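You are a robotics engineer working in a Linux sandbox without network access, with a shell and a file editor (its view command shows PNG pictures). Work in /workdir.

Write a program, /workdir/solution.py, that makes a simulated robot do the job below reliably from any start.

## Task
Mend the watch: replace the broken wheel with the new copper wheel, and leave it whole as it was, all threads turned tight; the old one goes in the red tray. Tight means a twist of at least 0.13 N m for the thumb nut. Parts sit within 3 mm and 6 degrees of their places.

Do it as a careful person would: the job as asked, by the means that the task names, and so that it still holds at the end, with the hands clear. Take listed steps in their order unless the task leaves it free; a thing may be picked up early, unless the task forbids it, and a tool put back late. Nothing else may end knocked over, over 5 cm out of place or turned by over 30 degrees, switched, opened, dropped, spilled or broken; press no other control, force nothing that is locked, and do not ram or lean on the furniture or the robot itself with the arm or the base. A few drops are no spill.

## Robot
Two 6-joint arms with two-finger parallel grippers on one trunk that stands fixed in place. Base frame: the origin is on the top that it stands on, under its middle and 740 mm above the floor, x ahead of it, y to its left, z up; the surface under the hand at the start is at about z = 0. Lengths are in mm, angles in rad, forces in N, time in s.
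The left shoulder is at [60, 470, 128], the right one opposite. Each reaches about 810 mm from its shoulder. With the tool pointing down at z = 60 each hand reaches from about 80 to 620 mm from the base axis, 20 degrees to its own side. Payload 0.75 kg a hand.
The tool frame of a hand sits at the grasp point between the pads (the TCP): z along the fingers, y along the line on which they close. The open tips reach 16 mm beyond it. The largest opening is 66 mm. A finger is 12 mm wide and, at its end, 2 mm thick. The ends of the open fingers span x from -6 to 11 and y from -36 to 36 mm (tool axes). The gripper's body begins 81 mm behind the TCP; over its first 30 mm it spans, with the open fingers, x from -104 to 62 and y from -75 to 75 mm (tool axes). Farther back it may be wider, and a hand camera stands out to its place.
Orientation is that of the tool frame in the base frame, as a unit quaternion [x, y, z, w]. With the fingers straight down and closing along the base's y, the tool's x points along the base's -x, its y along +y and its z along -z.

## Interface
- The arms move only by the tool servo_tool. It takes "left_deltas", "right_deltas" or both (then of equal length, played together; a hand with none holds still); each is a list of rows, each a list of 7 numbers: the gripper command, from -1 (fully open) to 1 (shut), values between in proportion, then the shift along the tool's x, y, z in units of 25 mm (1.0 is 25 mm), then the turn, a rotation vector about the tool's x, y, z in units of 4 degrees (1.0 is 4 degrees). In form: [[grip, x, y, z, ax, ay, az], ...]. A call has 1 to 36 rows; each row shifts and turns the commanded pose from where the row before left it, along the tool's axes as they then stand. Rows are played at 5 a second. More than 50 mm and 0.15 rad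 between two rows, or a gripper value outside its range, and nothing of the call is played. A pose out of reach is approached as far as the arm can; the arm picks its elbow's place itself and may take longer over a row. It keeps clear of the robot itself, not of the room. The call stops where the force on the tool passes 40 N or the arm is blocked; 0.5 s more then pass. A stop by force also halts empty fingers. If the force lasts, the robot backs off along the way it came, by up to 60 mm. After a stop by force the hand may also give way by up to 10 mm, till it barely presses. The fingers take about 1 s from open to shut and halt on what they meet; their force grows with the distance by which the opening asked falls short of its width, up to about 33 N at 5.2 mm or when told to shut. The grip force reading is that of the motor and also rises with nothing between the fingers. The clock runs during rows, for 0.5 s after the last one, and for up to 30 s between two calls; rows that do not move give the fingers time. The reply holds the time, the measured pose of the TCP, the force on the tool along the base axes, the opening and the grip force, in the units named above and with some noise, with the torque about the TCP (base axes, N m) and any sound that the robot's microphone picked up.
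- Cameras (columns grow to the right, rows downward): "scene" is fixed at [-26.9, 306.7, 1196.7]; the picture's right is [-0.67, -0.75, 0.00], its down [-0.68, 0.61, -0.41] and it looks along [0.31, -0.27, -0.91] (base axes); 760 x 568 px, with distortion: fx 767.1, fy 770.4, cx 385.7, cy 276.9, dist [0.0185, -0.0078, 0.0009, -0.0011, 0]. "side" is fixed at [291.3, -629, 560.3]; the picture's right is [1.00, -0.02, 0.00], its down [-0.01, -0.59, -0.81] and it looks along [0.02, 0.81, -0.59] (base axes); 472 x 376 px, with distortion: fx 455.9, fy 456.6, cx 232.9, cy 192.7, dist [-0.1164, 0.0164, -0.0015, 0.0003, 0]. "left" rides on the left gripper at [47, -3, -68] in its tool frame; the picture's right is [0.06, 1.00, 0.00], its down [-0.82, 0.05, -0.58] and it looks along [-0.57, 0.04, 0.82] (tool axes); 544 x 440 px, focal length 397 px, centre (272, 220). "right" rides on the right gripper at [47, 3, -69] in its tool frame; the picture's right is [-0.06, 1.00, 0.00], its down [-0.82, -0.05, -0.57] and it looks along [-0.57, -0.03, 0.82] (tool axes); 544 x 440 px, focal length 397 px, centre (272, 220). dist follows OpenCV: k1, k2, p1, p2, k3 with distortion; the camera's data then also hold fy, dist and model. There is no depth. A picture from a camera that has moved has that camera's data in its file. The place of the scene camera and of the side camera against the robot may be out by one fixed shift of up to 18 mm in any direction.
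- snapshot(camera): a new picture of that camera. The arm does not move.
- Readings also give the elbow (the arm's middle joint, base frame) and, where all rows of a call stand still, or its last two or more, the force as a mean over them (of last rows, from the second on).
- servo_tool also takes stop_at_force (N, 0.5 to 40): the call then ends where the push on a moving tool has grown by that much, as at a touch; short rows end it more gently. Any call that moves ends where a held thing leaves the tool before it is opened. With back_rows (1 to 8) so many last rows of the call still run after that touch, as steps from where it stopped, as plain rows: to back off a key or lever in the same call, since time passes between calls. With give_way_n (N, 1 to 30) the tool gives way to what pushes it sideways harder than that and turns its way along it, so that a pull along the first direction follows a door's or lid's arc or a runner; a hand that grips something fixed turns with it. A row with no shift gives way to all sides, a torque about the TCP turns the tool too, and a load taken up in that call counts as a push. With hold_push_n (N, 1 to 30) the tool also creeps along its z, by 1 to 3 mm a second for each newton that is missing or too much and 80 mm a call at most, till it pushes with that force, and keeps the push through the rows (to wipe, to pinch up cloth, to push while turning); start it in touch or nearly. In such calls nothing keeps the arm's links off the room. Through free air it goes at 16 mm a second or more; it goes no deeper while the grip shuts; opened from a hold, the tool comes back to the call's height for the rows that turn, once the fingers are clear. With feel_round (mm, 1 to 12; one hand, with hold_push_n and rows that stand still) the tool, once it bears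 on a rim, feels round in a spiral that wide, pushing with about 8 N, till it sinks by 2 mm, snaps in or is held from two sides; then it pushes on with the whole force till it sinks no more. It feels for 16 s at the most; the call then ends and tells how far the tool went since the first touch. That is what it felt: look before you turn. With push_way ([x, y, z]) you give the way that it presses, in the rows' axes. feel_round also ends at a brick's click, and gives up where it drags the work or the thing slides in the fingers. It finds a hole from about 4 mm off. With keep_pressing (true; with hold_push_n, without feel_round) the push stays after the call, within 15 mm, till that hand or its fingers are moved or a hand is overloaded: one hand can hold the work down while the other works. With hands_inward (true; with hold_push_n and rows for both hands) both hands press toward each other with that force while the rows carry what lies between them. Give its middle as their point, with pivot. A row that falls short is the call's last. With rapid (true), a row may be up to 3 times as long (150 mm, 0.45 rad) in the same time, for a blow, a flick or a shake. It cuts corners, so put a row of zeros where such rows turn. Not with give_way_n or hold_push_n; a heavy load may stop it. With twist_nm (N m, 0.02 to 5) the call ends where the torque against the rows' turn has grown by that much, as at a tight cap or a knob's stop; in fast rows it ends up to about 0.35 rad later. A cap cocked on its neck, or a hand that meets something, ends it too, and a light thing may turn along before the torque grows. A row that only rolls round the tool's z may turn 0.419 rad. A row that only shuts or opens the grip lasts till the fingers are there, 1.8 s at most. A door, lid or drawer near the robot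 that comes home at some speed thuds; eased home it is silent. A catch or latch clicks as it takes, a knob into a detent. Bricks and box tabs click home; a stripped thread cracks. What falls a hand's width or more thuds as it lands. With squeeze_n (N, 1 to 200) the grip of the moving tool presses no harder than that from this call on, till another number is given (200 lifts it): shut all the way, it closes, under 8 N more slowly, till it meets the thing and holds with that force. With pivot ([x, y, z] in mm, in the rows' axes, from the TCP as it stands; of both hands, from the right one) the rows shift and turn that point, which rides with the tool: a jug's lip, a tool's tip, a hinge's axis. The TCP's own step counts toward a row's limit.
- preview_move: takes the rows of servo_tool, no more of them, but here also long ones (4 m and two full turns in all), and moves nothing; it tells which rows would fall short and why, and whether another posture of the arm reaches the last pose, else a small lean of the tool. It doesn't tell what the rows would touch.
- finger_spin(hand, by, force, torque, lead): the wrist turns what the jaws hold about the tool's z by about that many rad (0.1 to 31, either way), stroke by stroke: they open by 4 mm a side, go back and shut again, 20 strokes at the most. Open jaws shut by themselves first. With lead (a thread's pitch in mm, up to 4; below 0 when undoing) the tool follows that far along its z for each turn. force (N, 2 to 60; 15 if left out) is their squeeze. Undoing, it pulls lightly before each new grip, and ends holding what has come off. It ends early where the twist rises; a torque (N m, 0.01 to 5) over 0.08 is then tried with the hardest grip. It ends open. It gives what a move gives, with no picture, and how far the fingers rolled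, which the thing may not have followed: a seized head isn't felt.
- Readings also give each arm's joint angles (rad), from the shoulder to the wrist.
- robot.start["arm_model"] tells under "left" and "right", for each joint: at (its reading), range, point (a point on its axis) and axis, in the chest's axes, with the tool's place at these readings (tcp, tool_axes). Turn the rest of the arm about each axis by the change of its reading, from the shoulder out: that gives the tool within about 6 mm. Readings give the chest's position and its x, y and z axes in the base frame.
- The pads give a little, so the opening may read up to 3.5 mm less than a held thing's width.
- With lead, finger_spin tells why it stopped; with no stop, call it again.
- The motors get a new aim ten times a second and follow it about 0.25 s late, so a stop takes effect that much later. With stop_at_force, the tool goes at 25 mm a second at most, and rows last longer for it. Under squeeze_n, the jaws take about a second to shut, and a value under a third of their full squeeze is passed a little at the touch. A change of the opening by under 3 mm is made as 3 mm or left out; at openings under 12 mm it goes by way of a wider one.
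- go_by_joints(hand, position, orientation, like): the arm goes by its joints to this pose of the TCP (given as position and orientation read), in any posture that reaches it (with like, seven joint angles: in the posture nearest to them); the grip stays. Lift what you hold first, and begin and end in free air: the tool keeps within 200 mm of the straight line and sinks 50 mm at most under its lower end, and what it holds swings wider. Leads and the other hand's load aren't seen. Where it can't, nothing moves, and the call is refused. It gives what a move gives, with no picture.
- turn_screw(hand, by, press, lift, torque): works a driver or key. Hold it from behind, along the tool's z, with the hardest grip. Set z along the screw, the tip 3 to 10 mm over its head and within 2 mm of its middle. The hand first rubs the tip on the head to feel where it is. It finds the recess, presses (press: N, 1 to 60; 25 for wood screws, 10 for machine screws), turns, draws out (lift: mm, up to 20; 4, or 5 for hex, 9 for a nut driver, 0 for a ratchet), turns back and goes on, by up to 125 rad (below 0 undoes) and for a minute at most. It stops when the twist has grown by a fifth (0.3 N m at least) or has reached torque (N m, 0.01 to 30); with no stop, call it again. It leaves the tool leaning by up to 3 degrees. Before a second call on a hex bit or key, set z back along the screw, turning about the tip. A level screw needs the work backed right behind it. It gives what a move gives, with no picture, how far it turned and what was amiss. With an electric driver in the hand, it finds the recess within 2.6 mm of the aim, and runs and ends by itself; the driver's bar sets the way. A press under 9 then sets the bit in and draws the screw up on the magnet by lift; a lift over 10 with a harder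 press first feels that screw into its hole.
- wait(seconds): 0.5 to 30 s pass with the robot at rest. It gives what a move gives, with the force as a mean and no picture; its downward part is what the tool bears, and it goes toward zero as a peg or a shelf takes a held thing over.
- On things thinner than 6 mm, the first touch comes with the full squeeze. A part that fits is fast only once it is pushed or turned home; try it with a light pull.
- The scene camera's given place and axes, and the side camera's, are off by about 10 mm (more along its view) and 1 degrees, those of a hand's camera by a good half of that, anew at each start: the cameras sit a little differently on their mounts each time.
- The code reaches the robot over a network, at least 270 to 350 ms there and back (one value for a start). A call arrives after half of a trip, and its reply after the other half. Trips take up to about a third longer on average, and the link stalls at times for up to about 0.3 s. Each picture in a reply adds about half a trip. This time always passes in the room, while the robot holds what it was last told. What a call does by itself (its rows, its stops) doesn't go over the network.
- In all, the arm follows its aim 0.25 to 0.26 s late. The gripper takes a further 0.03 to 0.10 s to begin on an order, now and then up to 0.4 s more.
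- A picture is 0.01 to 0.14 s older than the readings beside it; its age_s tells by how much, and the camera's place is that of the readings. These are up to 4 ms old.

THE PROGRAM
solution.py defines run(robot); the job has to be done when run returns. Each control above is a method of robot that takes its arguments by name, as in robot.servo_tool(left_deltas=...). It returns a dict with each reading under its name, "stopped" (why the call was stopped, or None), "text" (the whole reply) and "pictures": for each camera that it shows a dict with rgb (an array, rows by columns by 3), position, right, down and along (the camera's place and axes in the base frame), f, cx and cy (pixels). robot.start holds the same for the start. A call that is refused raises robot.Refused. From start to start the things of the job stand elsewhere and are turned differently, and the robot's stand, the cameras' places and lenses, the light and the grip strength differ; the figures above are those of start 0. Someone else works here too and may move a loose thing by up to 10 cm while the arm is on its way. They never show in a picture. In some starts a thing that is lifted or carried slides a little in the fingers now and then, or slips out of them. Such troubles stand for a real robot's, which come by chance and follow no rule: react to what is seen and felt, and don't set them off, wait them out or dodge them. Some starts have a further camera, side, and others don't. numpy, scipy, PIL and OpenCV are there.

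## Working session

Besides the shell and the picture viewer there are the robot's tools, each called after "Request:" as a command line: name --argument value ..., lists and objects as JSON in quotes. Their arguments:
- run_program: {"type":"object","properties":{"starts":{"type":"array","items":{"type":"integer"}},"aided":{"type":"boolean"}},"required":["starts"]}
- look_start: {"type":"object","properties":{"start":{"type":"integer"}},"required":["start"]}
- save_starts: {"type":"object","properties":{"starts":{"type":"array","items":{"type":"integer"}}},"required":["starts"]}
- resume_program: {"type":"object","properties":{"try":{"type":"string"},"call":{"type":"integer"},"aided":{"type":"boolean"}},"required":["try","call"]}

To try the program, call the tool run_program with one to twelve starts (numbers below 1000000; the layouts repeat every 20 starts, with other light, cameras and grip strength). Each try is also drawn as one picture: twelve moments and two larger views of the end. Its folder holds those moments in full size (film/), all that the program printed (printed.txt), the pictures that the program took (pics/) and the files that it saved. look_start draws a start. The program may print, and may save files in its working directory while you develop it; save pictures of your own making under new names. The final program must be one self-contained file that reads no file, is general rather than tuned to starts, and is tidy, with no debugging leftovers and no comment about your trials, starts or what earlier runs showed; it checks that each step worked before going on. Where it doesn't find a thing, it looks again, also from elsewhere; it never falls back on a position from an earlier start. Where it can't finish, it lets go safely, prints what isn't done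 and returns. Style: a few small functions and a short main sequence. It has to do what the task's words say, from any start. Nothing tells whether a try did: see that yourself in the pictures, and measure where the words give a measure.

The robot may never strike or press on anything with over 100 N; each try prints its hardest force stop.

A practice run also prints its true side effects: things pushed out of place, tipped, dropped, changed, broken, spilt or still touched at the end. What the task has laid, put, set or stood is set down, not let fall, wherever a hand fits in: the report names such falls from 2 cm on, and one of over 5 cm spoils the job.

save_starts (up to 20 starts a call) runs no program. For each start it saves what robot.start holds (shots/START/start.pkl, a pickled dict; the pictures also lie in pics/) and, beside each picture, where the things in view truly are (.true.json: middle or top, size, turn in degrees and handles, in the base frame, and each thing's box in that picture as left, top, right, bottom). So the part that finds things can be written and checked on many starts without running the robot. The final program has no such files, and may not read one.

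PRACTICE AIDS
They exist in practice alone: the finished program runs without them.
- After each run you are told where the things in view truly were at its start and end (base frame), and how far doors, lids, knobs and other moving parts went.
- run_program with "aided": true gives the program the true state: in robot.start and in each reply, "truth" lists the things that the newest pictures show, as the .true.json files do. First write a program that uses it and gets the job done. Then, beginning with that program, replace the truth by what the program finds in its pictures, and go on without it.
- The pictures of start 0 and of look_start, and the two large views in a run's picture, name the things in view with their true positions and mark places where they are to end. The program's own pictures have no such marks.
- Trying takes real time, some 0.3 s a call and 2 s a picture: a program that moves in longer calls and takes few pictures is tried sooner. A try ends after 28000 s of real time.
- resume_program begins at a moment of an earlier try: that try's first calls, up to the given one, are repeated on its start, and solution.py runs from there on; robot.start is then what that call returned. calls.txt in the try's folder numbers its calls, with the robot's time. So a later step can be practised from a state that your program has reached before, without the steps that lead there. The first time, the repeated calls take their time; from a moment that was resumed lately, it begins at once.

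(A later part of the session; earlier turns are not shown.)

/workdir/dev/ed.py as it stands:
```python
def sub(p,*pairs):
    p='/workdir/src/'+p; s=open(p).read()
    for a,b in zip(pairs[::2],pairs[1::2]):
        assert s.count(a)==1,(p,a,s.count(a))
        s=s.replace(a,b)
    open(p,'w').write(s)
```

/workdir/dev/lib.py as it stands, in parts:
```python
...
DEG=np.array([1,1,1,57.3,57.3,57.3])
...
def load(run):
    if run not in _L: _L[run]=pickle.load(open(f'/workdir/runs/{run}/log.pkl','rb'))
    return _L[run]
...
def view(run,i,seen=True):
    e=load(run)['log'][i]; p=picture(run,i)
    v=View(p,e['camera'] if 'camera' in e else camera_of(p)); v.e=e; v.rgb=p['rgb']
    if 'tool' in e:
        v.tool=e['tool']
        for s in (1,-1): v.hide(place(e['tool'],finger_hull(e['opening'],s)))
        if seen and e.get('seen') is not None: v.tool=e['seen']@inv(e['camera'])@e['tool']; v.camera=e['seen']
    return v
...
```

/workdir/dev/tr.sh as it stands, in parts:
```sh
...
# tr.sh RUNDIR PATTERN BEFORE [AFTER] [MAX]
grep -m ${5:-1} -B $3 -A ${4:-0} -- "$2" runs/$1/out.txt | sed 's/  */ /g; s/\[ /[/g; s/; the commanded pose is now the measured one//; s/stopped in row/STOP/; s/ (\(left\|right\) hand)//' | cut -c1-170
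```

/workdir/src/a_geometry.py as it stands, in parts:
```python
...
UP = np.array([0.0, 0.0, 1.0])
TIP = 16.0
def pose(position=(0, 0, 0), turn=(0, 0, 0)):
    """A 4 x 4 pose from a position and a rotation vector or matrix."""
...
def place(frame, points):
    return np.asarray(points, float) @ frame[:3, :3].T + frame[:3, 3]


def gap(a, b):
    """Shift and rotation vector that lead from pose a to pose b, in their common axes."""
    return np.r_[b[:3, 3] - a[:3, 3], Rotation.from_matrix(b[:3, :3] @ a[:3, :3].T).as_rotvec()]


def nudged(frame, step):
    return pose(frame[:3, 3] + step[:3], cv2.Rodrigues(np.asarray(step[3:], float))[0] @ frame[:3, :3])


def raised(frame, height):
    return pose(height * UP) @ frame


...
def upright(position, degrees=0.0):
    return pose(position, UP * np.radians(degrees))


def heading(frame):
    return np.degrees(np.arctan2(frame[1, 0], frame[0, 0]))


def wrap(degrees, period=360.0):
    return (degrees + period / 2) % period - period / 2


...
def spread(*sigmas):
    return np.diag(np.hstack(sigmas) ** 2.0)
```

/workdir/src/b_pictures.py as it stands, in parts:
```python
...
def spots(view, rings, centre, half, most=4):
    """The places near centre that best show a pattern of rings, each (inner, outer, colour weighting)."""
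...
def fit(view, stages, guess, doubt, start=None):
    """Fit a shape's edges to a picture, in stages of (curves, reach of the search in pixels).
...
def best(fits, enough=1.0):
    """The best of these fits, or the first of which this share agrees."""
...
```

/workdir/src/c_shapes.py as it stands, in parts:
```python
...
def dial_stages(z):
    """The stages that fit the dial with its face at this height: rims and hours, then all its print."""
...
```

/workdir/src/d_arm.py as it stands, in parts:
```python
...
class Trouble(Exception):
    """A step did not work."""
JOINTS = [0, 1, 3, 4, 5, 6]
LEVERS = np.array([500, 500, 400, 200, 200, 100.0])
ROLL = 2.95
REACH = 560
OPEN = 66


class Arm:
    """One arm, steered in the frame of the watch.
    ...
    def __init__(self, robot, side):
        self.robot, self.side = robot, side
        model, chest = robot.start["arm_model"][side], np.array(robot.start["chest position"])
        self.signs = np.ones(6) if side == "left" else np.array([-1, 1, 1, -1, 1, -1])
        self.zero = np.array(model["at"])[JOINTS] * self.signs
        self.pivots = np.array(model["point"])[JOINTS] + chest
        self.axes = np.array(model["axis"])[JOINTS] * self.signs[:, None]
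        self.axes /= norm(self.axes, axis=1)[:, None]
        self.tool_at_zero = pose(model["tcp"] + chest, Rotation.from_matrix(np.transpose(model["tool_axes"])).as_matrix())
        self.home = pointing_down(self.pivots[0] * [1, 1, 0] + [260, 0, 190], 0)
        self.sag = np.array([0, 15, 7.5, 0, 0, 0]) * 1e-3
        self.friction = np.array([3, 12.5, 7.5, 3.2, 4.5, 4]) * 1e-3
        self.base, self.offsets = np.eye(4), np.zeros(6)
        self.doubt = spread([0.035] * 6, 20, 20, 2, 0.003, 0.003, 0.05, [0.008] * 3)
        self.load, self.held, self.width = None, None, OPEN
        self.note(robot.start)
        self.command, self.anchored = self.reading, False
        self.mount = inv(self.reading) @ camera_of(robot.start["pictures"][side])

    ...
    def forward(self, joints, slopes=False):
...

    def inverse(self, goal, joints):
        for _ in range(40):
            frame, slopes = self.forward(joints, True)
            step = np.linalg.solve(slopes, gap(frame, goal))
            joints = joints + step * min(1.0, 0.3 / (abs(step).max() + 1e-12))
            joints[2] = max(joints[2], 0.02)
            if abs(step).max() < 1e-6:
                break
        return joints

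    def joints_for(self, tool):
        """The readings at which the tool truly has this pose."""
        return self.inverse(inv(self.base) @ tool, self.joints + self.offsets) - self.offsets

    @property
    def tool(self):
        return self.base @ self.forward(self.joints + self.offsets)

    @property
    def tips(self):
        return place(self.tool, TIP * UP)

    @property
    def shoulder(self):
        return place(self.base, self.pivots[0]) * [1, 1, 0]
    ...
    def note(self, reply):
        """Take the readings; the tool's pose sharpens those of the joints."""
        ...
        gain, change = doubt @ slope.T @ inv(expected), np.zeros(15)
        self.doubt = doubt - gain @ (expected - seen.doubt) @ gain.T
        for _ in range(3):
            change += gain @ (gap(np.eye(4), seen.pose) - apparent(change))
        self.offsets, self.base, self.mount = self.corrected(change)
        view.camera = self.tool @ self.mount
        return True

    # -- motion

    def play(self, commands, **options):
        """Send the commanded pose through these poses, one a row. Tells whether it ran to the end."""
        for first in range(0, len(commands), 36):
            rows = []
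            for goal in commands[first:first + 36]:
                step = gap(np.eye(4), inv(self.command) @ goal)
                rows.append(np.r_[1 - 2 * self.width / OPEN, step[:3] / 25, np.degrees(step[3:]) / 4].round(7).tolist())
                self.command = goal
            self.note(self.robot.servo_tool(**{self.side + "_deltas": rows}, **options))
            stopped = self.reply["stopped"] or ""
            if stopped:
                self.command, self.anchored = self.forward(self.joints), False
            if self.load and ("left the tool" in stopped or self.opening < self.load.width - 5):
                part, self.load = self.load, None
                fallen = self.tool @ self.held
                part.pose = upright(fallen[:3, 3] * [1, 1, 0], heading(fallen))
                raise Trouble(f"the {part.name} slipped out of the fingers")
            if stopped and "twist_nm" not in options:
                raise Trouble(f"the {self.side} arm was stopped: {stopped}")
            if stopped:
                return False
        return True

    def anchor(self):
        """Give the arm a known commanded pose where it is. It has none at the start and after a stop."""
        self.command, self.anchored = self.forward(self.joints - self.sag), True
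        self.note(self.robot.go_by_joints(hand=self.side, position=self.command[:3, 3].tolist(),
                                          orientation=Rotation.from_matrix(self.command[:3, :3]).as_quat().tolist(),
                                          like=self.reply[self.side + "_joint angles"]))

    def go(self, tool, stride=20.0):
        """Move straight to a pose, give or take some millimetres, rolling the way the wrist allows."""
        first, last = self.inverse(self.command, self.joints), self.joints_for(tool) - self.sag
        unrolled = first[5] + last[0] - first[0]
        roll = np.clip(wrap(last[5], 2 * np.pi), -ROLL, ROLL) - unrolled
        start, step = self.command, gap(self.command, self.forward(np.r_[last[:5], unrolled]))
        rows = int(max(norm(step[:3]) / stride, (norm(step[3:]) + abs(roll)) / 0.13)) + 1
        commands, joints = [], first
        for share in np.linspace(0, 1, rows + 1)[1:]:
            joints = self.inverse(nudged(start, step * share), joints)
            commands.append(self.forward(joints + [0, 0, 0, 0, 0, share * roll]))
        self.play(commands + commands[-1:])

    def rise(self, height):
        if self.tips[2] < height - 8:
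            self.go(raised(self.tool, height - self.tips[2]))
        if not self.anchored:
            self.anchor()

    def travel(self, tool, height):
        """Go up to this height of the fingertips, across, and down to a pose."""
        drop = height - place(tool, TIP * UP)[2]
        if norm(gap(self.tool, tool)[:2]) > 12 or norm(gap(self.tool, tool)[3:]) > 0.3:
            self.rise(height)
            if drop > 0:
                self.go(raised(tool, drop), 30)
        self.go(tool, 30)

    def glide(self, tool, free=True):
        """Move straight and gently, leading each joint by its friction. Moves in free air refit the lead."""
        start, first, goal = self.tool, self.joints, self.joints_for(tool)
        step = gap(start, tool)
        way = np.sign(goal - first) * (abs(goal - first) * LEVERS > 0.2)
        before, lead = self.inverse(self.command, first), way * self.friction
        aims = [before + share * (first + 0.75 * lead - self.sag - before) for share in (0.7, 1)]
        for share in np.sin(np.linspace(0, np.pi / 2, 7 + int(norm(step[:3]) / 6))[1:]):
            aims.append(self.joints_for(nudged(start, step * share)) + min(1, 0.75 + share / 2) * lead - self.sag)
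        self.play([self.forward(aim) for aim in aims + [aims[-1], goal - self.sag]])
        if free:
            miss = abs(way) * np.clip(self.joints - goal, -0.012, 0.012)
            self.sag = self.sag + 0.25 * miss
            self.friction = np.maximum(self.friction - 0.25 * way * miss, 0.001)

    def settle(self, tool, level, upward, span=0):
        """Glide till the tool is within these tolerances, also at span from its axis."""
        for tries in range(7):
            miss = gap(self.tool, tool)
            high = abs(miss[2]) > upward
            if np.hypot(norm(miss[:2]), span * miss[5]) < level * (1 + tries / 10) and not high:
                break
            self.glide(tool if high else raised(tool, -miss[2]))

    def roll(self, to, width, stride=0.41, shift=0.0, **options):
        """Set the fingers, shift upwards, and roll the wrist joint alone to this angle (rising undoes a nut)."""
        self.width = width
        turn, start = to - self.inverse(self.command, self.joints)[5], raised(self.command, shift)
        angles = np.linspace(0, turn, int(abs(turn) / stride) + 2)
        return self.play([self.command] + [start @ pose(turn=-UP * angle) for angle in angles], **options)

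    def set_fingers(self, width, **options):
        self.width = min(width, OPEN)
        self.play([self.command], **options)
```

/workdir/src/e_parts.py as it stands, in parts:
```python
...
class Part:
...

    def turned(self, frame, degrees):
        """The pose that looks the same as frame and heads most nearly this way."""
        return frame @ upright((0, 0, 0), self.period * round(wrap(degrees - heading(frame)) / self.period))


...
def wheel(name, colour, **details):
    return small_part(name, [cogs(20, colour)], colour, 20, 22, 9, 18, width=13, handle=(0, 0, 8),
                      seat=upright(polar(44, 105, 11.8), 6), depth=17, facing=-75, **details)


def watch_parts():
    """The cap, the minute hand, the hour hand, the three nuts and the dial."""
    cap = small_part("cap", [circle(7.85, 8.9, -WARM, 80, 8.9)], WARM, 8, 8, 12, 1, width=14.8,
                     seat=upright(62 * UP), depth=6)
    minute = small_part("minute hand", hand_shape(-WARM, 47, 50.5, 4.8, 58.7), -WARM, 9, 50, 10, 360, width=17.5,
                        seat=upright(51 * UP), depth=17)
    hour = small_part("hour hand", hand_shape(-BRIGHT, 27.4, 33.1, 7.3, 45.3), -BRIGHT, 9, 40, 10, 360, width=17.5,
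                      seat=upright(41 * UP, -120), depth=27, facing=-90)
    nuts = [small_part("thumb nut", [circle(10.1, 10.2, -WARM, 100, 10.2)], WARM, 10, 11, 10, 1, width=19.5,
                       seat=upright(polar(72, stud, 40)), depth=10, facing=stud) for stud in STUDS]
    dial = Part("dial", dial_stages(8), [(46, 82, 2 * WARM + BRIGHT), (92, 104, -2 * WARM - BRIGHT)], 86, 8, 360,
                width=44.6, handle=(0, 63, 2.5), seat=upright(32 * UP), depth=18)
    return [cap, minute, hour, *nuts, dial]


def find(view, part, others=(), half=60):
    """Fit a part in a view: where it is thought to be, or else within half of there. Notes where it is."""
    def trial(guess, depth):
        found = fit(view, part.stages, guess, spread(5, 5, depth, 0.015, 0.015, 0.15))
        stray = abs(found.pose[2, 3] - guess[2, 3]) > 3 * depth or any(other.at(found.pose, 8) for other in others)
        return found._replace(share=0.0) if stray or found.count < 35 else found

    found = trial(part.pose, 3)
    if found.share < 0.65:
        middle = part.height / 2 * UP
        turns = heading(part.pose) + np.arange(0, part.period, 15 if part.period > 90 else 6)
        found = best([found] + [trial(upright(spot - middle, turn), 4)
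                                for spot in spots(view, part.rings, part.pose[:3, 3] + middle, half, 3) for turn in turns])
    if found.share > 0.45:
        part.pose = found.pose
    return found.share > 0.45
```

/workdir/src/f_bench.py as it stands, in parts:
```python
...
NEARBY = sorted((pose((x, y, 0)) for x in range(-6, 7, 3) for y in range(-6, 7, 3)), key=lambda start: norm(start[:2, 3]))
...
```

```bash
cd /workdir; f() { sed 's/  */ /g; s/\[ /[/g; s/; the commanded pose is now the measured one//; s/stopped in row/STOP/; s/ (\(left\|right\) hand)//' runs/$1/out.txt; }; f 017_start7 | awk '/STEP 9 /,/STEP 10 /' | cut -c1-130 | grep -A75 -m1 'insert' | grep -v '> gauge' | cut -d' ' -f2-
```

```text
> insert left 
#390 l t916 go<rise [-151.6 5.8 90. ] y-0 l0.7 c [2. -2. 17.] F [-0. -0. -6.] Tz 0.01 o 12.2 
#391 l t919 go<travel [-10.1 36.9 101.2] y-68 l0.5 c [2. 3. 6.] F [-5. 7. -2.] Tz 0.04 o 12.2 
#392 l t920 go<travel [-8.7 34.9 58.9] y-68 l0.8 c [1. 4. 2.] F [1. -2. 3.] Tz 0.0 o 12.2 
#393 l t923 glide<insert [-10.9 37.7 42.7] y-68 l0.1 c [3. 1. 10.] F [-3. 5. -2.] Tz -0.01 o 12.2 
#394 PIC left observe<insert<put_on
= gauge fits 1 best 0.92/72 held [3.2 0. 9. 0. -0.3 -2.4] at [-12.1 40.7 33.7] h-65.9 l0.3
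sight True fits 25 best 0.59/184 moved [-0. 0. 0.2] [-0. 0. 0.]
#395 l t927 glide<settle [-10.1 39.4 43.8] y-69 l0.4 c [2. -0. 9.] F [-3. 5. -2.] Tz 0.01 o 12.2 
> lower left 17.0
#396 l t930 glide<lower [-9.4 38. 35.4] y-68 l0.1 c [2. 1. 5.] F [-2. 4. 4.] Tz 0.01 o 12.2 
= lower False 
#397 l t933 glide<insert [-10.1 38. 41.5] y-68 l0.5 c [2. 1. 11.] F [2. -1. -1.] Tz 0.01 o 12.2 
#398 PIC left observe<insert<put_on
= gauge fits 1 best 0.87/69 held [3.9 -0. 8.8 0. 1.5 -3.6] at [-11.6 41.7 32.7] h-64.9 l2.0
sight True fits 25 best 0.61/191 moved [-0.1 0.1 -0.1] [0. 0. 0.]
#399 l t937 glide<settle [-9. 36.9 39.2] y-70 l1.7 c [2. 2. 11.] F [4. -5. -1.] Tz 0.05 o 12.2 
#400 l t940 glide<settle [-10.9 39. 40.8] y-70 l1.3 c [3. 0. 11.] F [-2. 3. -2.] Tz -0.02 o 12.2 
#401 l t942 glide<settle [-9.3 38.6 41.2] y-69 l1.6 c [2. 1. 10.] F [-0. 0. -2.] Tz -0.01 o 12.2 
#402 l t945 glide<settle [-10.9 40.2 40. ] y-69 l1.3 c [3. -1. 11.] F [-2. 4. -1.] Tz 0.01 o 12.2 
#403 l t948 glide<settle [-7.9 35.6 40.3] y-69 l2.0 c [0. 3. 10.] F [2. -2. -1.] Tz 0.02 o 12.2 
#404 l t951 glide<settle [-10.5 39.4 39.5] y-69 l1.4 c [2. 0. 11.] F [2. -3. 0.] Tz -0.01 o 12.2 
#405 l t954 glide<settle [-9.2 38.1 42.3] y-69 l1.6 c [1. 2. 10.] F [3. -5. 0.] Tz 0.01 o 12.2 
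> lower left 17.0
#406 l t957 glide<lower [-9.4 38.2 35.5] y-70 l1.8 c [1. 2. 6.] F [-2. 3. -0.] Tz -0.07 o 12.2 
= lower False 
#407 l t960 glide<insert [-10.5 39.8 41.6] y-70 l1.2 c [2. 0. 11.] F [-0. 1. -3.] Tz 0.04 o 12.2 
#408 PIC left observe<insert<put_on
= gauge fits 1 best 0.83/67 held [4.3 -0. 8.7 -0. 3.2 -4.1] at [-11.9 43.7 32.8] h-65.5 l2.1
sight True fits 25 best 0.58/186 moved [0.1 0. 0.2] [-0. -0. -0.]
> lower left 17.0
#409 l t964 glide<lower [-9.2 37.7 36.3] y-70 l3.6 c [1. 2. 5.] F [1. 0. 5.] Tz 0.03 o 12.2 
= lower False 
#410 l t967 glide<insert [-9.7 38.7 42.5] y-70 l3.4 c [1. 1. 10.] F [1. -2. -2.] Tz -0.03 o 12.2 
#411 PIC left observe<insert<put_on
= gauge fits 1 best 0.88/71 held [4.4 -0. 8.7 -0.1 4. -4.1] at [-11. 42.3 33.6] h-65.9 l0.6
sight True fits 25 best 0.58/181 moved [-0.3 0.8 -0.1] [0.1 0. 0.1]
> lower left 17.0
#412 l t971 glide<lower [-9.1 37.3 35.1] y-70 l4.2 c [1. 2. 7.] F [1. -1. 4.] Tz 0.01 o 12.2 
#413 l t975 glide<lower [-8.6 35.6 28.8] y-70 l5.1 c [1. 4. -2.] F [-4. 7. 10.] Tz -0.02 o 12.2 
#414 l t978 glide<lower [-8.2 34.9 27.5] y-70 l5.6 c [1. 4. -5.] F [-2. 2. 18.] Tz -0.02 o 12.2 
= lower False 
#415 l t981 glide<insert [-9.9 39.7 41.1] y-70 l3.9 c [2. 0. 12.] F [-1. 0. -1.] Tz 0.01 o 12.2 
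#416 PIC left observe<insert<put_on
= gauge fits 3 best 0.33/27 held [4.4 -0. 8.7 -0.1 4. -4.1] at [-11.2 43.2 32.2] h-65.8 l0.1
sight True fits 25 best 0.59/185 moved [-0. -0.9 0.1] [-0. 0. -0.2]
> lower left 17.0
#417 l t985 glide<lower [-9.3 35.4 34.9] y-70 l4.6 c [1. 4. 7.] F [1. -2. -1.] Tz -0.01 o 12.2 
#418 l t988 glide<lower [-9. 35.4 27.8] y-70 l5.1 c [1. 4. -1.] F [-4. 6. 7.] Tz -0.08 o 12.2 
#419 l t992 glide<lower [-8.9 35. 26.2] y-70 l5.4 c [1. 4. -3.] F [-4. 6. 16.] Tz 0.01 o 12.2 
= lower False 
#420 l t995 glide<insert [-10.5 38. 43.4] y-70 l4.3 c [2. 2. 9.] F [2. -4. 0.] Tz 0.01 o 12.2 
!! TROUBLE the copper wheel does not go on
let_go
> set_down left [-156. 8. 0.]
#421 l t996 go<rise [-11.1 38.9 89.5] y-70 l3.6 c [2. 1. 19.] F [1. -0. -6.] Tz -0.01 o 12.2 
#422 l t1000 go<travel [-149.2 8.8 95.2] y-0 l0.1 c [-1. 1. 12.] F [2. -6. -2.] Tz 0.01 o 12.2 
#423 l t1001 go<travel [-149.8 8.3 39.8] y-0 l0.9 c [0. -0. 2.] F [0. -1. 4.] Tz -0.03 o 12.2 
#424 PIC left observe<set_down<park
= gauge fits 3 best 0.32/26 held [4.4 -0. 8.7 -0.1 4. -4.1] at [-154.1 8.1 31.1] h4.0 l3.9
#425 l t1005 glide<set_down [-151.5 10.5 15.4] y0 l0.2 c [2. -3. 10.] F [0. 3. -2.] Tz -0.01 o 12.2 
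#426 l t1008 glide<set_down [-152.6 7.7 6.5] y0 l0.2 c [3. -1. 8.] F [-0. 0. -1.] Tz 0.05 o 12.2 
#427 l t1011 glide<set_down [-151.3 6.7 5.2] y0 l0.6 c [2. 0. 4.] F [-0. 2. 5.] Tz 0.02 o 12.2 
> release left
#428 l t1012 release<set_down [-151.2 6.6 5.3] y0 l0.7 c [2. -1. 10.] F [1. -2. -1.] Tz 0.06 o 12.2 
#429 l t1014 set_fingers<release [-151.5 6.8 5.4] y0 l0.6 c [2. -1. 9.] F [-1. 2. -1.] Tz -0.05 o 27.0 
#430 l t1017 glide<release [-150.9 9.5 27.9] y1 l0.8 c [2. -3. 9.] F [-0. 5. -0.] Tz 0.02 o 27.0 
#431 l t1019 go<rise [-150.6 12.4 91.7] y0 l0.4 c [2. -2. 16.] F [0. 0. -4.] Tz -0.03 o 27.0 
put_on copper wheel
> rehearse left copper wheel
```

```bash
cd /workdir; cp -r src dev/old/src_017; cd dev; python3 - <<'E'
from ed import sub
sub('d_arm.py',
'''LEVERS = np.array([500, 500, 400, 200, 200, 100.0])
ROLL = 2.95
REACH = 560
OPEN = 66
''','''LEVERS = np.array([500, 500, 400, 200, 200, 100.0])
FRICTION = np.array([3.5, 14, 5.4, 2, 2, 3.2]) * 1e-3
ROLL = 2.95      # rad that the wrist may roll either way
STRETCH = 603    # the farthest that the wrist gets from the shoulder
REACH = 560      # how far out the hand works with ease
OPEN = 66
''',
'''        self.sag = np.array([0, 15, 7.5, 0, 0, 0]) * 1e-3
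        self.friction = np.array([3, 12.5, 7.5, 3.2, 4.5, 4]) * 1e-3
''','''        self.sag, self.friction = np.array([0, 20, 5.6, 0, 0, 0]) * 1e-3, FRICTION
''',
'''    def inverse(self, goal, joints):
        for _ in range(40):
''','''    def inverse(self, goal, joints):
        """The joints for a pose, drawn in towards the shoulder if it is too far."""
        wrist = place(goal @ inv(self.tool_at_zero), self.pivots[4]) - self.pivots[1]
        excess = max(0, 1 - np.sqrt(STRETCH ** 2 - wrist[2] ** 2) / norm(wrist[:2]))
        goal = pose(-excess * wrist * [1, 1, 0]) @ goal
        for _ in range(40):
''',
'max(joints[2], 0.02)','max(joints[2], 0.3)',
'''    @property
    def tool(self):
''','''    def lag(self, joints):
        """How far the joints sag and stick there. After a stop the robot makes up for the sag itself."""
        scale = np.ones(6)
        scale[1] = norm((self.forward(joints)[:3, 3] - self.pivots[0])[:2]) / 500
        return scale * self.sag * self.anchored, scale * self.friction

    def holding(self, joints):
        """The commanded pose that holds these joints without pushing."""
        return self.forward(joints - self.lag(joints)[0])

    @property
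    def tool(self):
''')
s=open('/workdir/src/d_arm.py').read()
s=s[:s.index('    # -- motion')]+'''    # -- motion

    def play(self, commands, **options):
        """Send the commanded pose through these poses, one a row. Tells whether it ran to the end."""
        for first in range(0, len(commands), 36):
            path = [self.command] + commands[first:first + 36]
            steps = [gap(np.eye(4), inv(a) @ b) for a, b in zip(path, path[1:])]
            rows = [np.r_[1 - 2 * self.width / OPEN, step[:3] / 25, np.degrees(step[3:]) / 4].tolist() for step in steps]
            self.note(self.robot.servo_tool(**{self.side + "_deltas": rows}, **options))
            self.command, stopped = path[-1], self.reply["stopped"] or ""
            if stopped:
                self.command, self.anchored = self.forward(self.joints), False
            if self.load and ("left the tool" in stopped or self.opening < self.load.width - 5):
                part, self.load = self.load, None
                fallen = self.tool @ self.held
                part.pose = upright(fallen[:3, 3] * [1, 1, 0], heading(fallen))
                raise Trouble(f"the {part.name} slipped out of the fingers")
            if stopped and "twist_nm" not in options:
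                raise Trouble(f"the {self.side} arm was stopped: {stopped}")
            if stopped:
                return False
        return True

    def anchor(self):
        """Tell the arm its commanded pose outright: the sum of the rows drifts, and a stop loses it."""
        if not self.anchored:
            self.anchored = True
            self.command = self.holding(self.joints)
        self.note(self.robot.go_by_joints(hand=self.side, position=self.command[:3, 3].tolist(),
                                          orientation=Rotation.from_matrix(self.command[:3, :3]).as_quat().tolist(),
                                          like=self.reply[self.side + "_joint angles"]))

    def go(self, tool, stride=20.0):
        """Move straight to a pose, give or take some millimetres, rolling the way the wrist allows."""
        first, last = self.inverse(self.command, self.joints), self.joints_for(tool)
        unrolled = first[5] + last[0] - first[0]
        roll = np.clip(wrap(last[5], 2 * np.pi), -ROLL, ROLL) - unrolled
        step = gap(self.command, self.holding(np.r_[last[:5], unrolled]))
        rows = int(max(norm(step[:3]) / stride, (norm(step[3:]) + abs(roll)) / 0.13)) + 1
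        commands, joints = [], first
        for share in np.linspace(0, 1, rows + 1)[1:]:
            joints = self.inverse(nudged(self.command, step * share), joints)
            commands.append(self.forward(joints + [0, 0, 0, 0, 0, share * roll]))
        self.play(commands + commands[-1:])

    def rise(self, height):
        if self.tips[2] < height - 12:
            self.go(raised(self.tool, height - self.tips[2]))
        if not self.anchored:
            self.anchor()

    def travel(self, tool, height):
        """Go up to this height of the fingertips, across, and down to a pose."""
        drop, step = height - place(tool, TIP * UP)[2], gap(self.tool, tool)
        if norm(step[:2]) > 25 or norm(step[3:]) > 0.3:
            self.rise(height)
            self.go(raised(tool, max(drop, 0)), 30)
            self.anchor()
            if drop < 5:
                return
        self.go(tool, 30)

    def glide(self, tool, free=True):
        """Move straight and gently, leading each joint by its friction. Moves in free air refit the lead."""
        start, first, goal = self.tool, self.joints, self.joints_for(tool)
        step, (sag, friction) = gap(start, tool), self.lag(goal)
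        way = np.sign(goal - first) * (abs(goal - first) * LEVERS > 0.2)
        before, lead = self.inverse(self.command, first), way * friction
        aims = [before + share * (first + 0.75 * lead - sag - before) for share in (0.7, 1)]
        for share in np.sin(np.linspace(0, np.pi / 2, 7 + int(norm(step[:3]) / 6))[1:]):
            aims.append(self.joints_for(nudged(start, step * share)) + min(1, 0.75 + share / 2) * lead - sag)
        self.play([self.forward(aim) for aim in aims + [aims[-1], goal - sag]])
        if free and self.anchored:
            miss = abs(way) * np.clip(self.joints - goal, -0.012, 0.012)
            self.sag = self.sag + 0.3 * miss
            self.friction = np.clip(self.friction - 0.06 * way * miss, 0.5 * FRICTION, 1.6 * FRICTION)

    def settle(self, tool, level, upward, span=0):
        """Glide till the tool is within these tolerances, also at span from its axis."""
        for tries in range(7):
            miss, slack = gap(self.tool, tool), 1 + tries / 8
            high = abs(miss[2]) > upward * slack
            if np.hypot(norm(miss[:2]), span * miss[5]) < level * slack and not high:
                break
            self.glide(tool if high else raised(tool, -miss[2]))

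    def line_up(self, tool, span):
        """Come down to a pose till the drift of a descent is known. Gives the aim that cancels it."""
        aim = tool
        for tries in range(5):
            self.settle(raised(tool, 6), 0.6, 2.5, span)
            self.glide(aim, free=False)
            miss = gap(self.tool, tool) * [1, 1, 0, 0, 0, 1]
            aim = nudged(aim, 0.7 * miss)
            if np.hypot(norm(miss[:2]), span * miss[5]) < 0.6 + tries / 10:
                break
        return aim

    def roll(self, to, width, stride=0.41, shift=0.0, **options):
        """Stop pushing, set the fingers, shift upwards, and roll the wrist alone to this angle."""
        self.width, still = width, self.holding(self.joints)
        turn = to - self.joints[5]
        angles = np.linspace(0, turn, int(abs(turn) / stride) + 2)
        return self.play([still] * 2 + [raised(still, shift) @ pose(turn=-UP * angle) for angle in angles], **options)

    def set_fingers(self, width):
        self.width = min(width, OPEN)
        self.play([self.command])


'''
open('/workdir/src/d_arm.py','w').write(s)
E
cat > t13.py <<'E'
from lib import *
run='017_start4'; i=435
v=view(run,i); tool=v.e['tool']; guess=tool@v.e['held']; axes=np.kron(np.eye(2),tool[:3,:3])
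D=axes@spread(3,3,3,.03,.03,.05)@axes.T
for k in (0,1,2,3):
    fs=[fit(v,dial_stages(8)[k:],guess,D,s@guess) for s in NEARBY[:9]]
    print(k,np.array([f.share for f in fs]), gap(guess,best(fs).pose)*DEG)
E
python3 t13.py
```

```text
0 [0.21 0.21 0.21 0.95 0.21 0.21 0.95 0.18 0.95] [-0.07  0.77 -0.39 -0.15  0.04  0.13]
1 [0.97 0.95 0.17 0.96 0.49 0.23 0.95 0.36 0.96] [-0.07  0.77 -0.38 -0.15  0.04  0.13]
2 [0.95 0.95 0.13 0.95 0.62 0.45 0.96 0.13 0.4 ] [-0.07  0.77 -0.38 -0.15  0.04  0.13]
3 [0.95 0.95 0.1  0.93 0.18 0.18 0.21 0.24 0.23] [-0.07  0.77 -0.38 -0.14  0.04  0.13]
```

```bash
cd /workdir/dev; python3 - <<'E'
from ed import sub
sub('d_arm.py',
'''        """Stop pushing, set the fingers, shift upwards, and roll the wrist alone to this angle."""''',
'''        """Set the fingers, stop pushing, shift upwards, and roll the wrist alone to this angle."""''',
'''        return self.play([still] * 2 + [raised''','''        return self.play([self.command] + [raised''')
sub('e_parts.py',
'''    def turned(self, frame, degrees):''','''    @property
    def mounted(self):
        """Whether it is on its post."""
        if self.seat is None:
            return False
        miss = gap(self.seat, self.pose)
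        return norm(miss[:2]) < 3 and -4 < miss[2] < self.depth - 2

    def hull(self, frame):
        """Points round its edges and foot when it has this pose."""
        edges = np.concatenate([curve.points for curve in self.stages[0][0]])
        return place(frame, np.r_[edges, edges * [1, 1, 0]])

    def turned(self, frame, degrees):''',
'depth=17, facing=-75','depth=15, facing=-75',
'seat=upright(32 * UP), depth=18','seat=upright(32 * UP), depth=16')
s=open('/workdir/src/e_parts.py').read()
s=s[:s.index('def find(view')]+'''def find(view, part, half, levels):
    """Fit a part in a view: where it is thought to be, or else within half of there on one of these levels."""
    def trial(guess, depth):
        found = fit(view, part.stages, guess, spread(5, 5, depth, 0.015, 0.015, 0.15))
        return found._replace(share=0.0) if abs(found.pose[2, 3] - guess[2, 3]) > 3 * depth or found.count < 35 else found

    found = trial(part.pose, 3)
    if found.share < 0.65:
        middle = part.height / 2 * UP
        turns = heading(part.pose) + np.arange(0, part.period, 15 if part.period > 90 else 6)
        found = best([found] + [trial(upright(spot - middle, turn), 4) for level in levels for turn in turns
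                                for spot in spots(view, part.rings, [*part.pose[:2, 3], level] + middle, half, 3)])
    if found.share > 0.5:
        part.pose = found.pose
    return found.share > 0.5
'''
s=s.replace('''        found = best([found] + [trial(upright(spot - middle, turn), 4) for level in levels for turn in turns
                                for spot in spots(view, part.rings, [*part.pose[:2, 3], level] + middle, half, 3)])
''','''        places = [spot - middle for level in levels
                  for spot in spots(view, part.rings, [*part.pose[:2, 3], level] + middle, half, 3)]
        found = best([found] + [trial(upright(foot, turn), 4) for foot in places for turn in turns])
''')
open('/workdir/src/e_parts.py','w').write(s)
E
cat > t14.py <<'E'
from lib import *
import pickle
for run in sorted(glob.glob('/workdir/runs/017_*')):
    run=run.split('/')[-1]; d=load(run)
    sc=[i for i,e in enumerate(d['log']) if e['name']=='snapshot' and e['kw']['camera']=='scene']
    print(run, sc[:4], {k:0 for k in list(d['state'])[:3]})
E
python3 t14.py; grep -v '^ *#' ../runs/017_start5/out.txt | head -40 | cut -c1-150
```

```text
017_start0 [6, 7, 8, 9] {0: 0, 27: 0, 47: 0}
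017_start1 [6, 7, 8, 9] {0: 0, 27: 0, 46: 0}
017_start2 [6, 7, 8, 9] {0: 0, 27: 0, 46: 0}
017_start3 [6, 7, 8, 9] {0: 0, 27: 0, 45: 0}
017_start4 [6, 7, 8, 9] {0: 0, 28: 0, 45: 0}
017_start5 [6, 7, 8, 9] {0: 0}
017_start6 [6, 7, 8, 9] {0: 0, 28: 0, 65: 0}
017_start7 [6, 7, 8, 9] {0: 0, 28: 0, 45: 0}
017_start8 [6, 7, 8, 9] {0: 0, 27: 0, 47: 0}
017_start9 [6, 7, 8, 9] {0: 0, 27: 0, 43: 0}
=== STEP 0 prepare at call 0 cpu 0
> prepare
  > calibrate left
    sight True fits 2 best 0.93/476 moved [ 7.5 10.1 -2.9] [1.5 0.7 1. ]
    sight True fits 1 best 0.92/438 moved [-1.  -1.3  0. ] [-0. -0. -0.]
    sight True fits 1 best 0.93/434 moved [ 0.   1.  -0.5] [-0. -0.  0.]
    sight True fits 1 best 0.92/308 moved [-0.2 -0.2  0.1] [-0.  0.  0.]
  > calibrate right
    sight True fits 1 best 0.93/484 moved [2.1 6.3 2.9] [ 2.3  3.7 -1.9]
    sight True fits 1 best 0.93/421 moved [0.6 0.1 1.4] [ 0.3  0.1 -0.1]
    sight True fits 1 best 0.94/419 moved [-1.7 -0.4 -0.4] [-0.2  0.1 -0.1]
    sight True fits 1 best 0.89/338 moved [ 0.7 -0.2  0. ] [-0. -0. -0.]
  !! TROUBLE there is no room on the table for the thumb nut
> let_go
> prepare
  !! TROUBLE the watch is not to be seen
> let_go
> prepare
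  !! TROUBLE the watch is not to be seen
> let_go
> prepare
  !! TROUBLE the watch is not to be seen
> let_go
```

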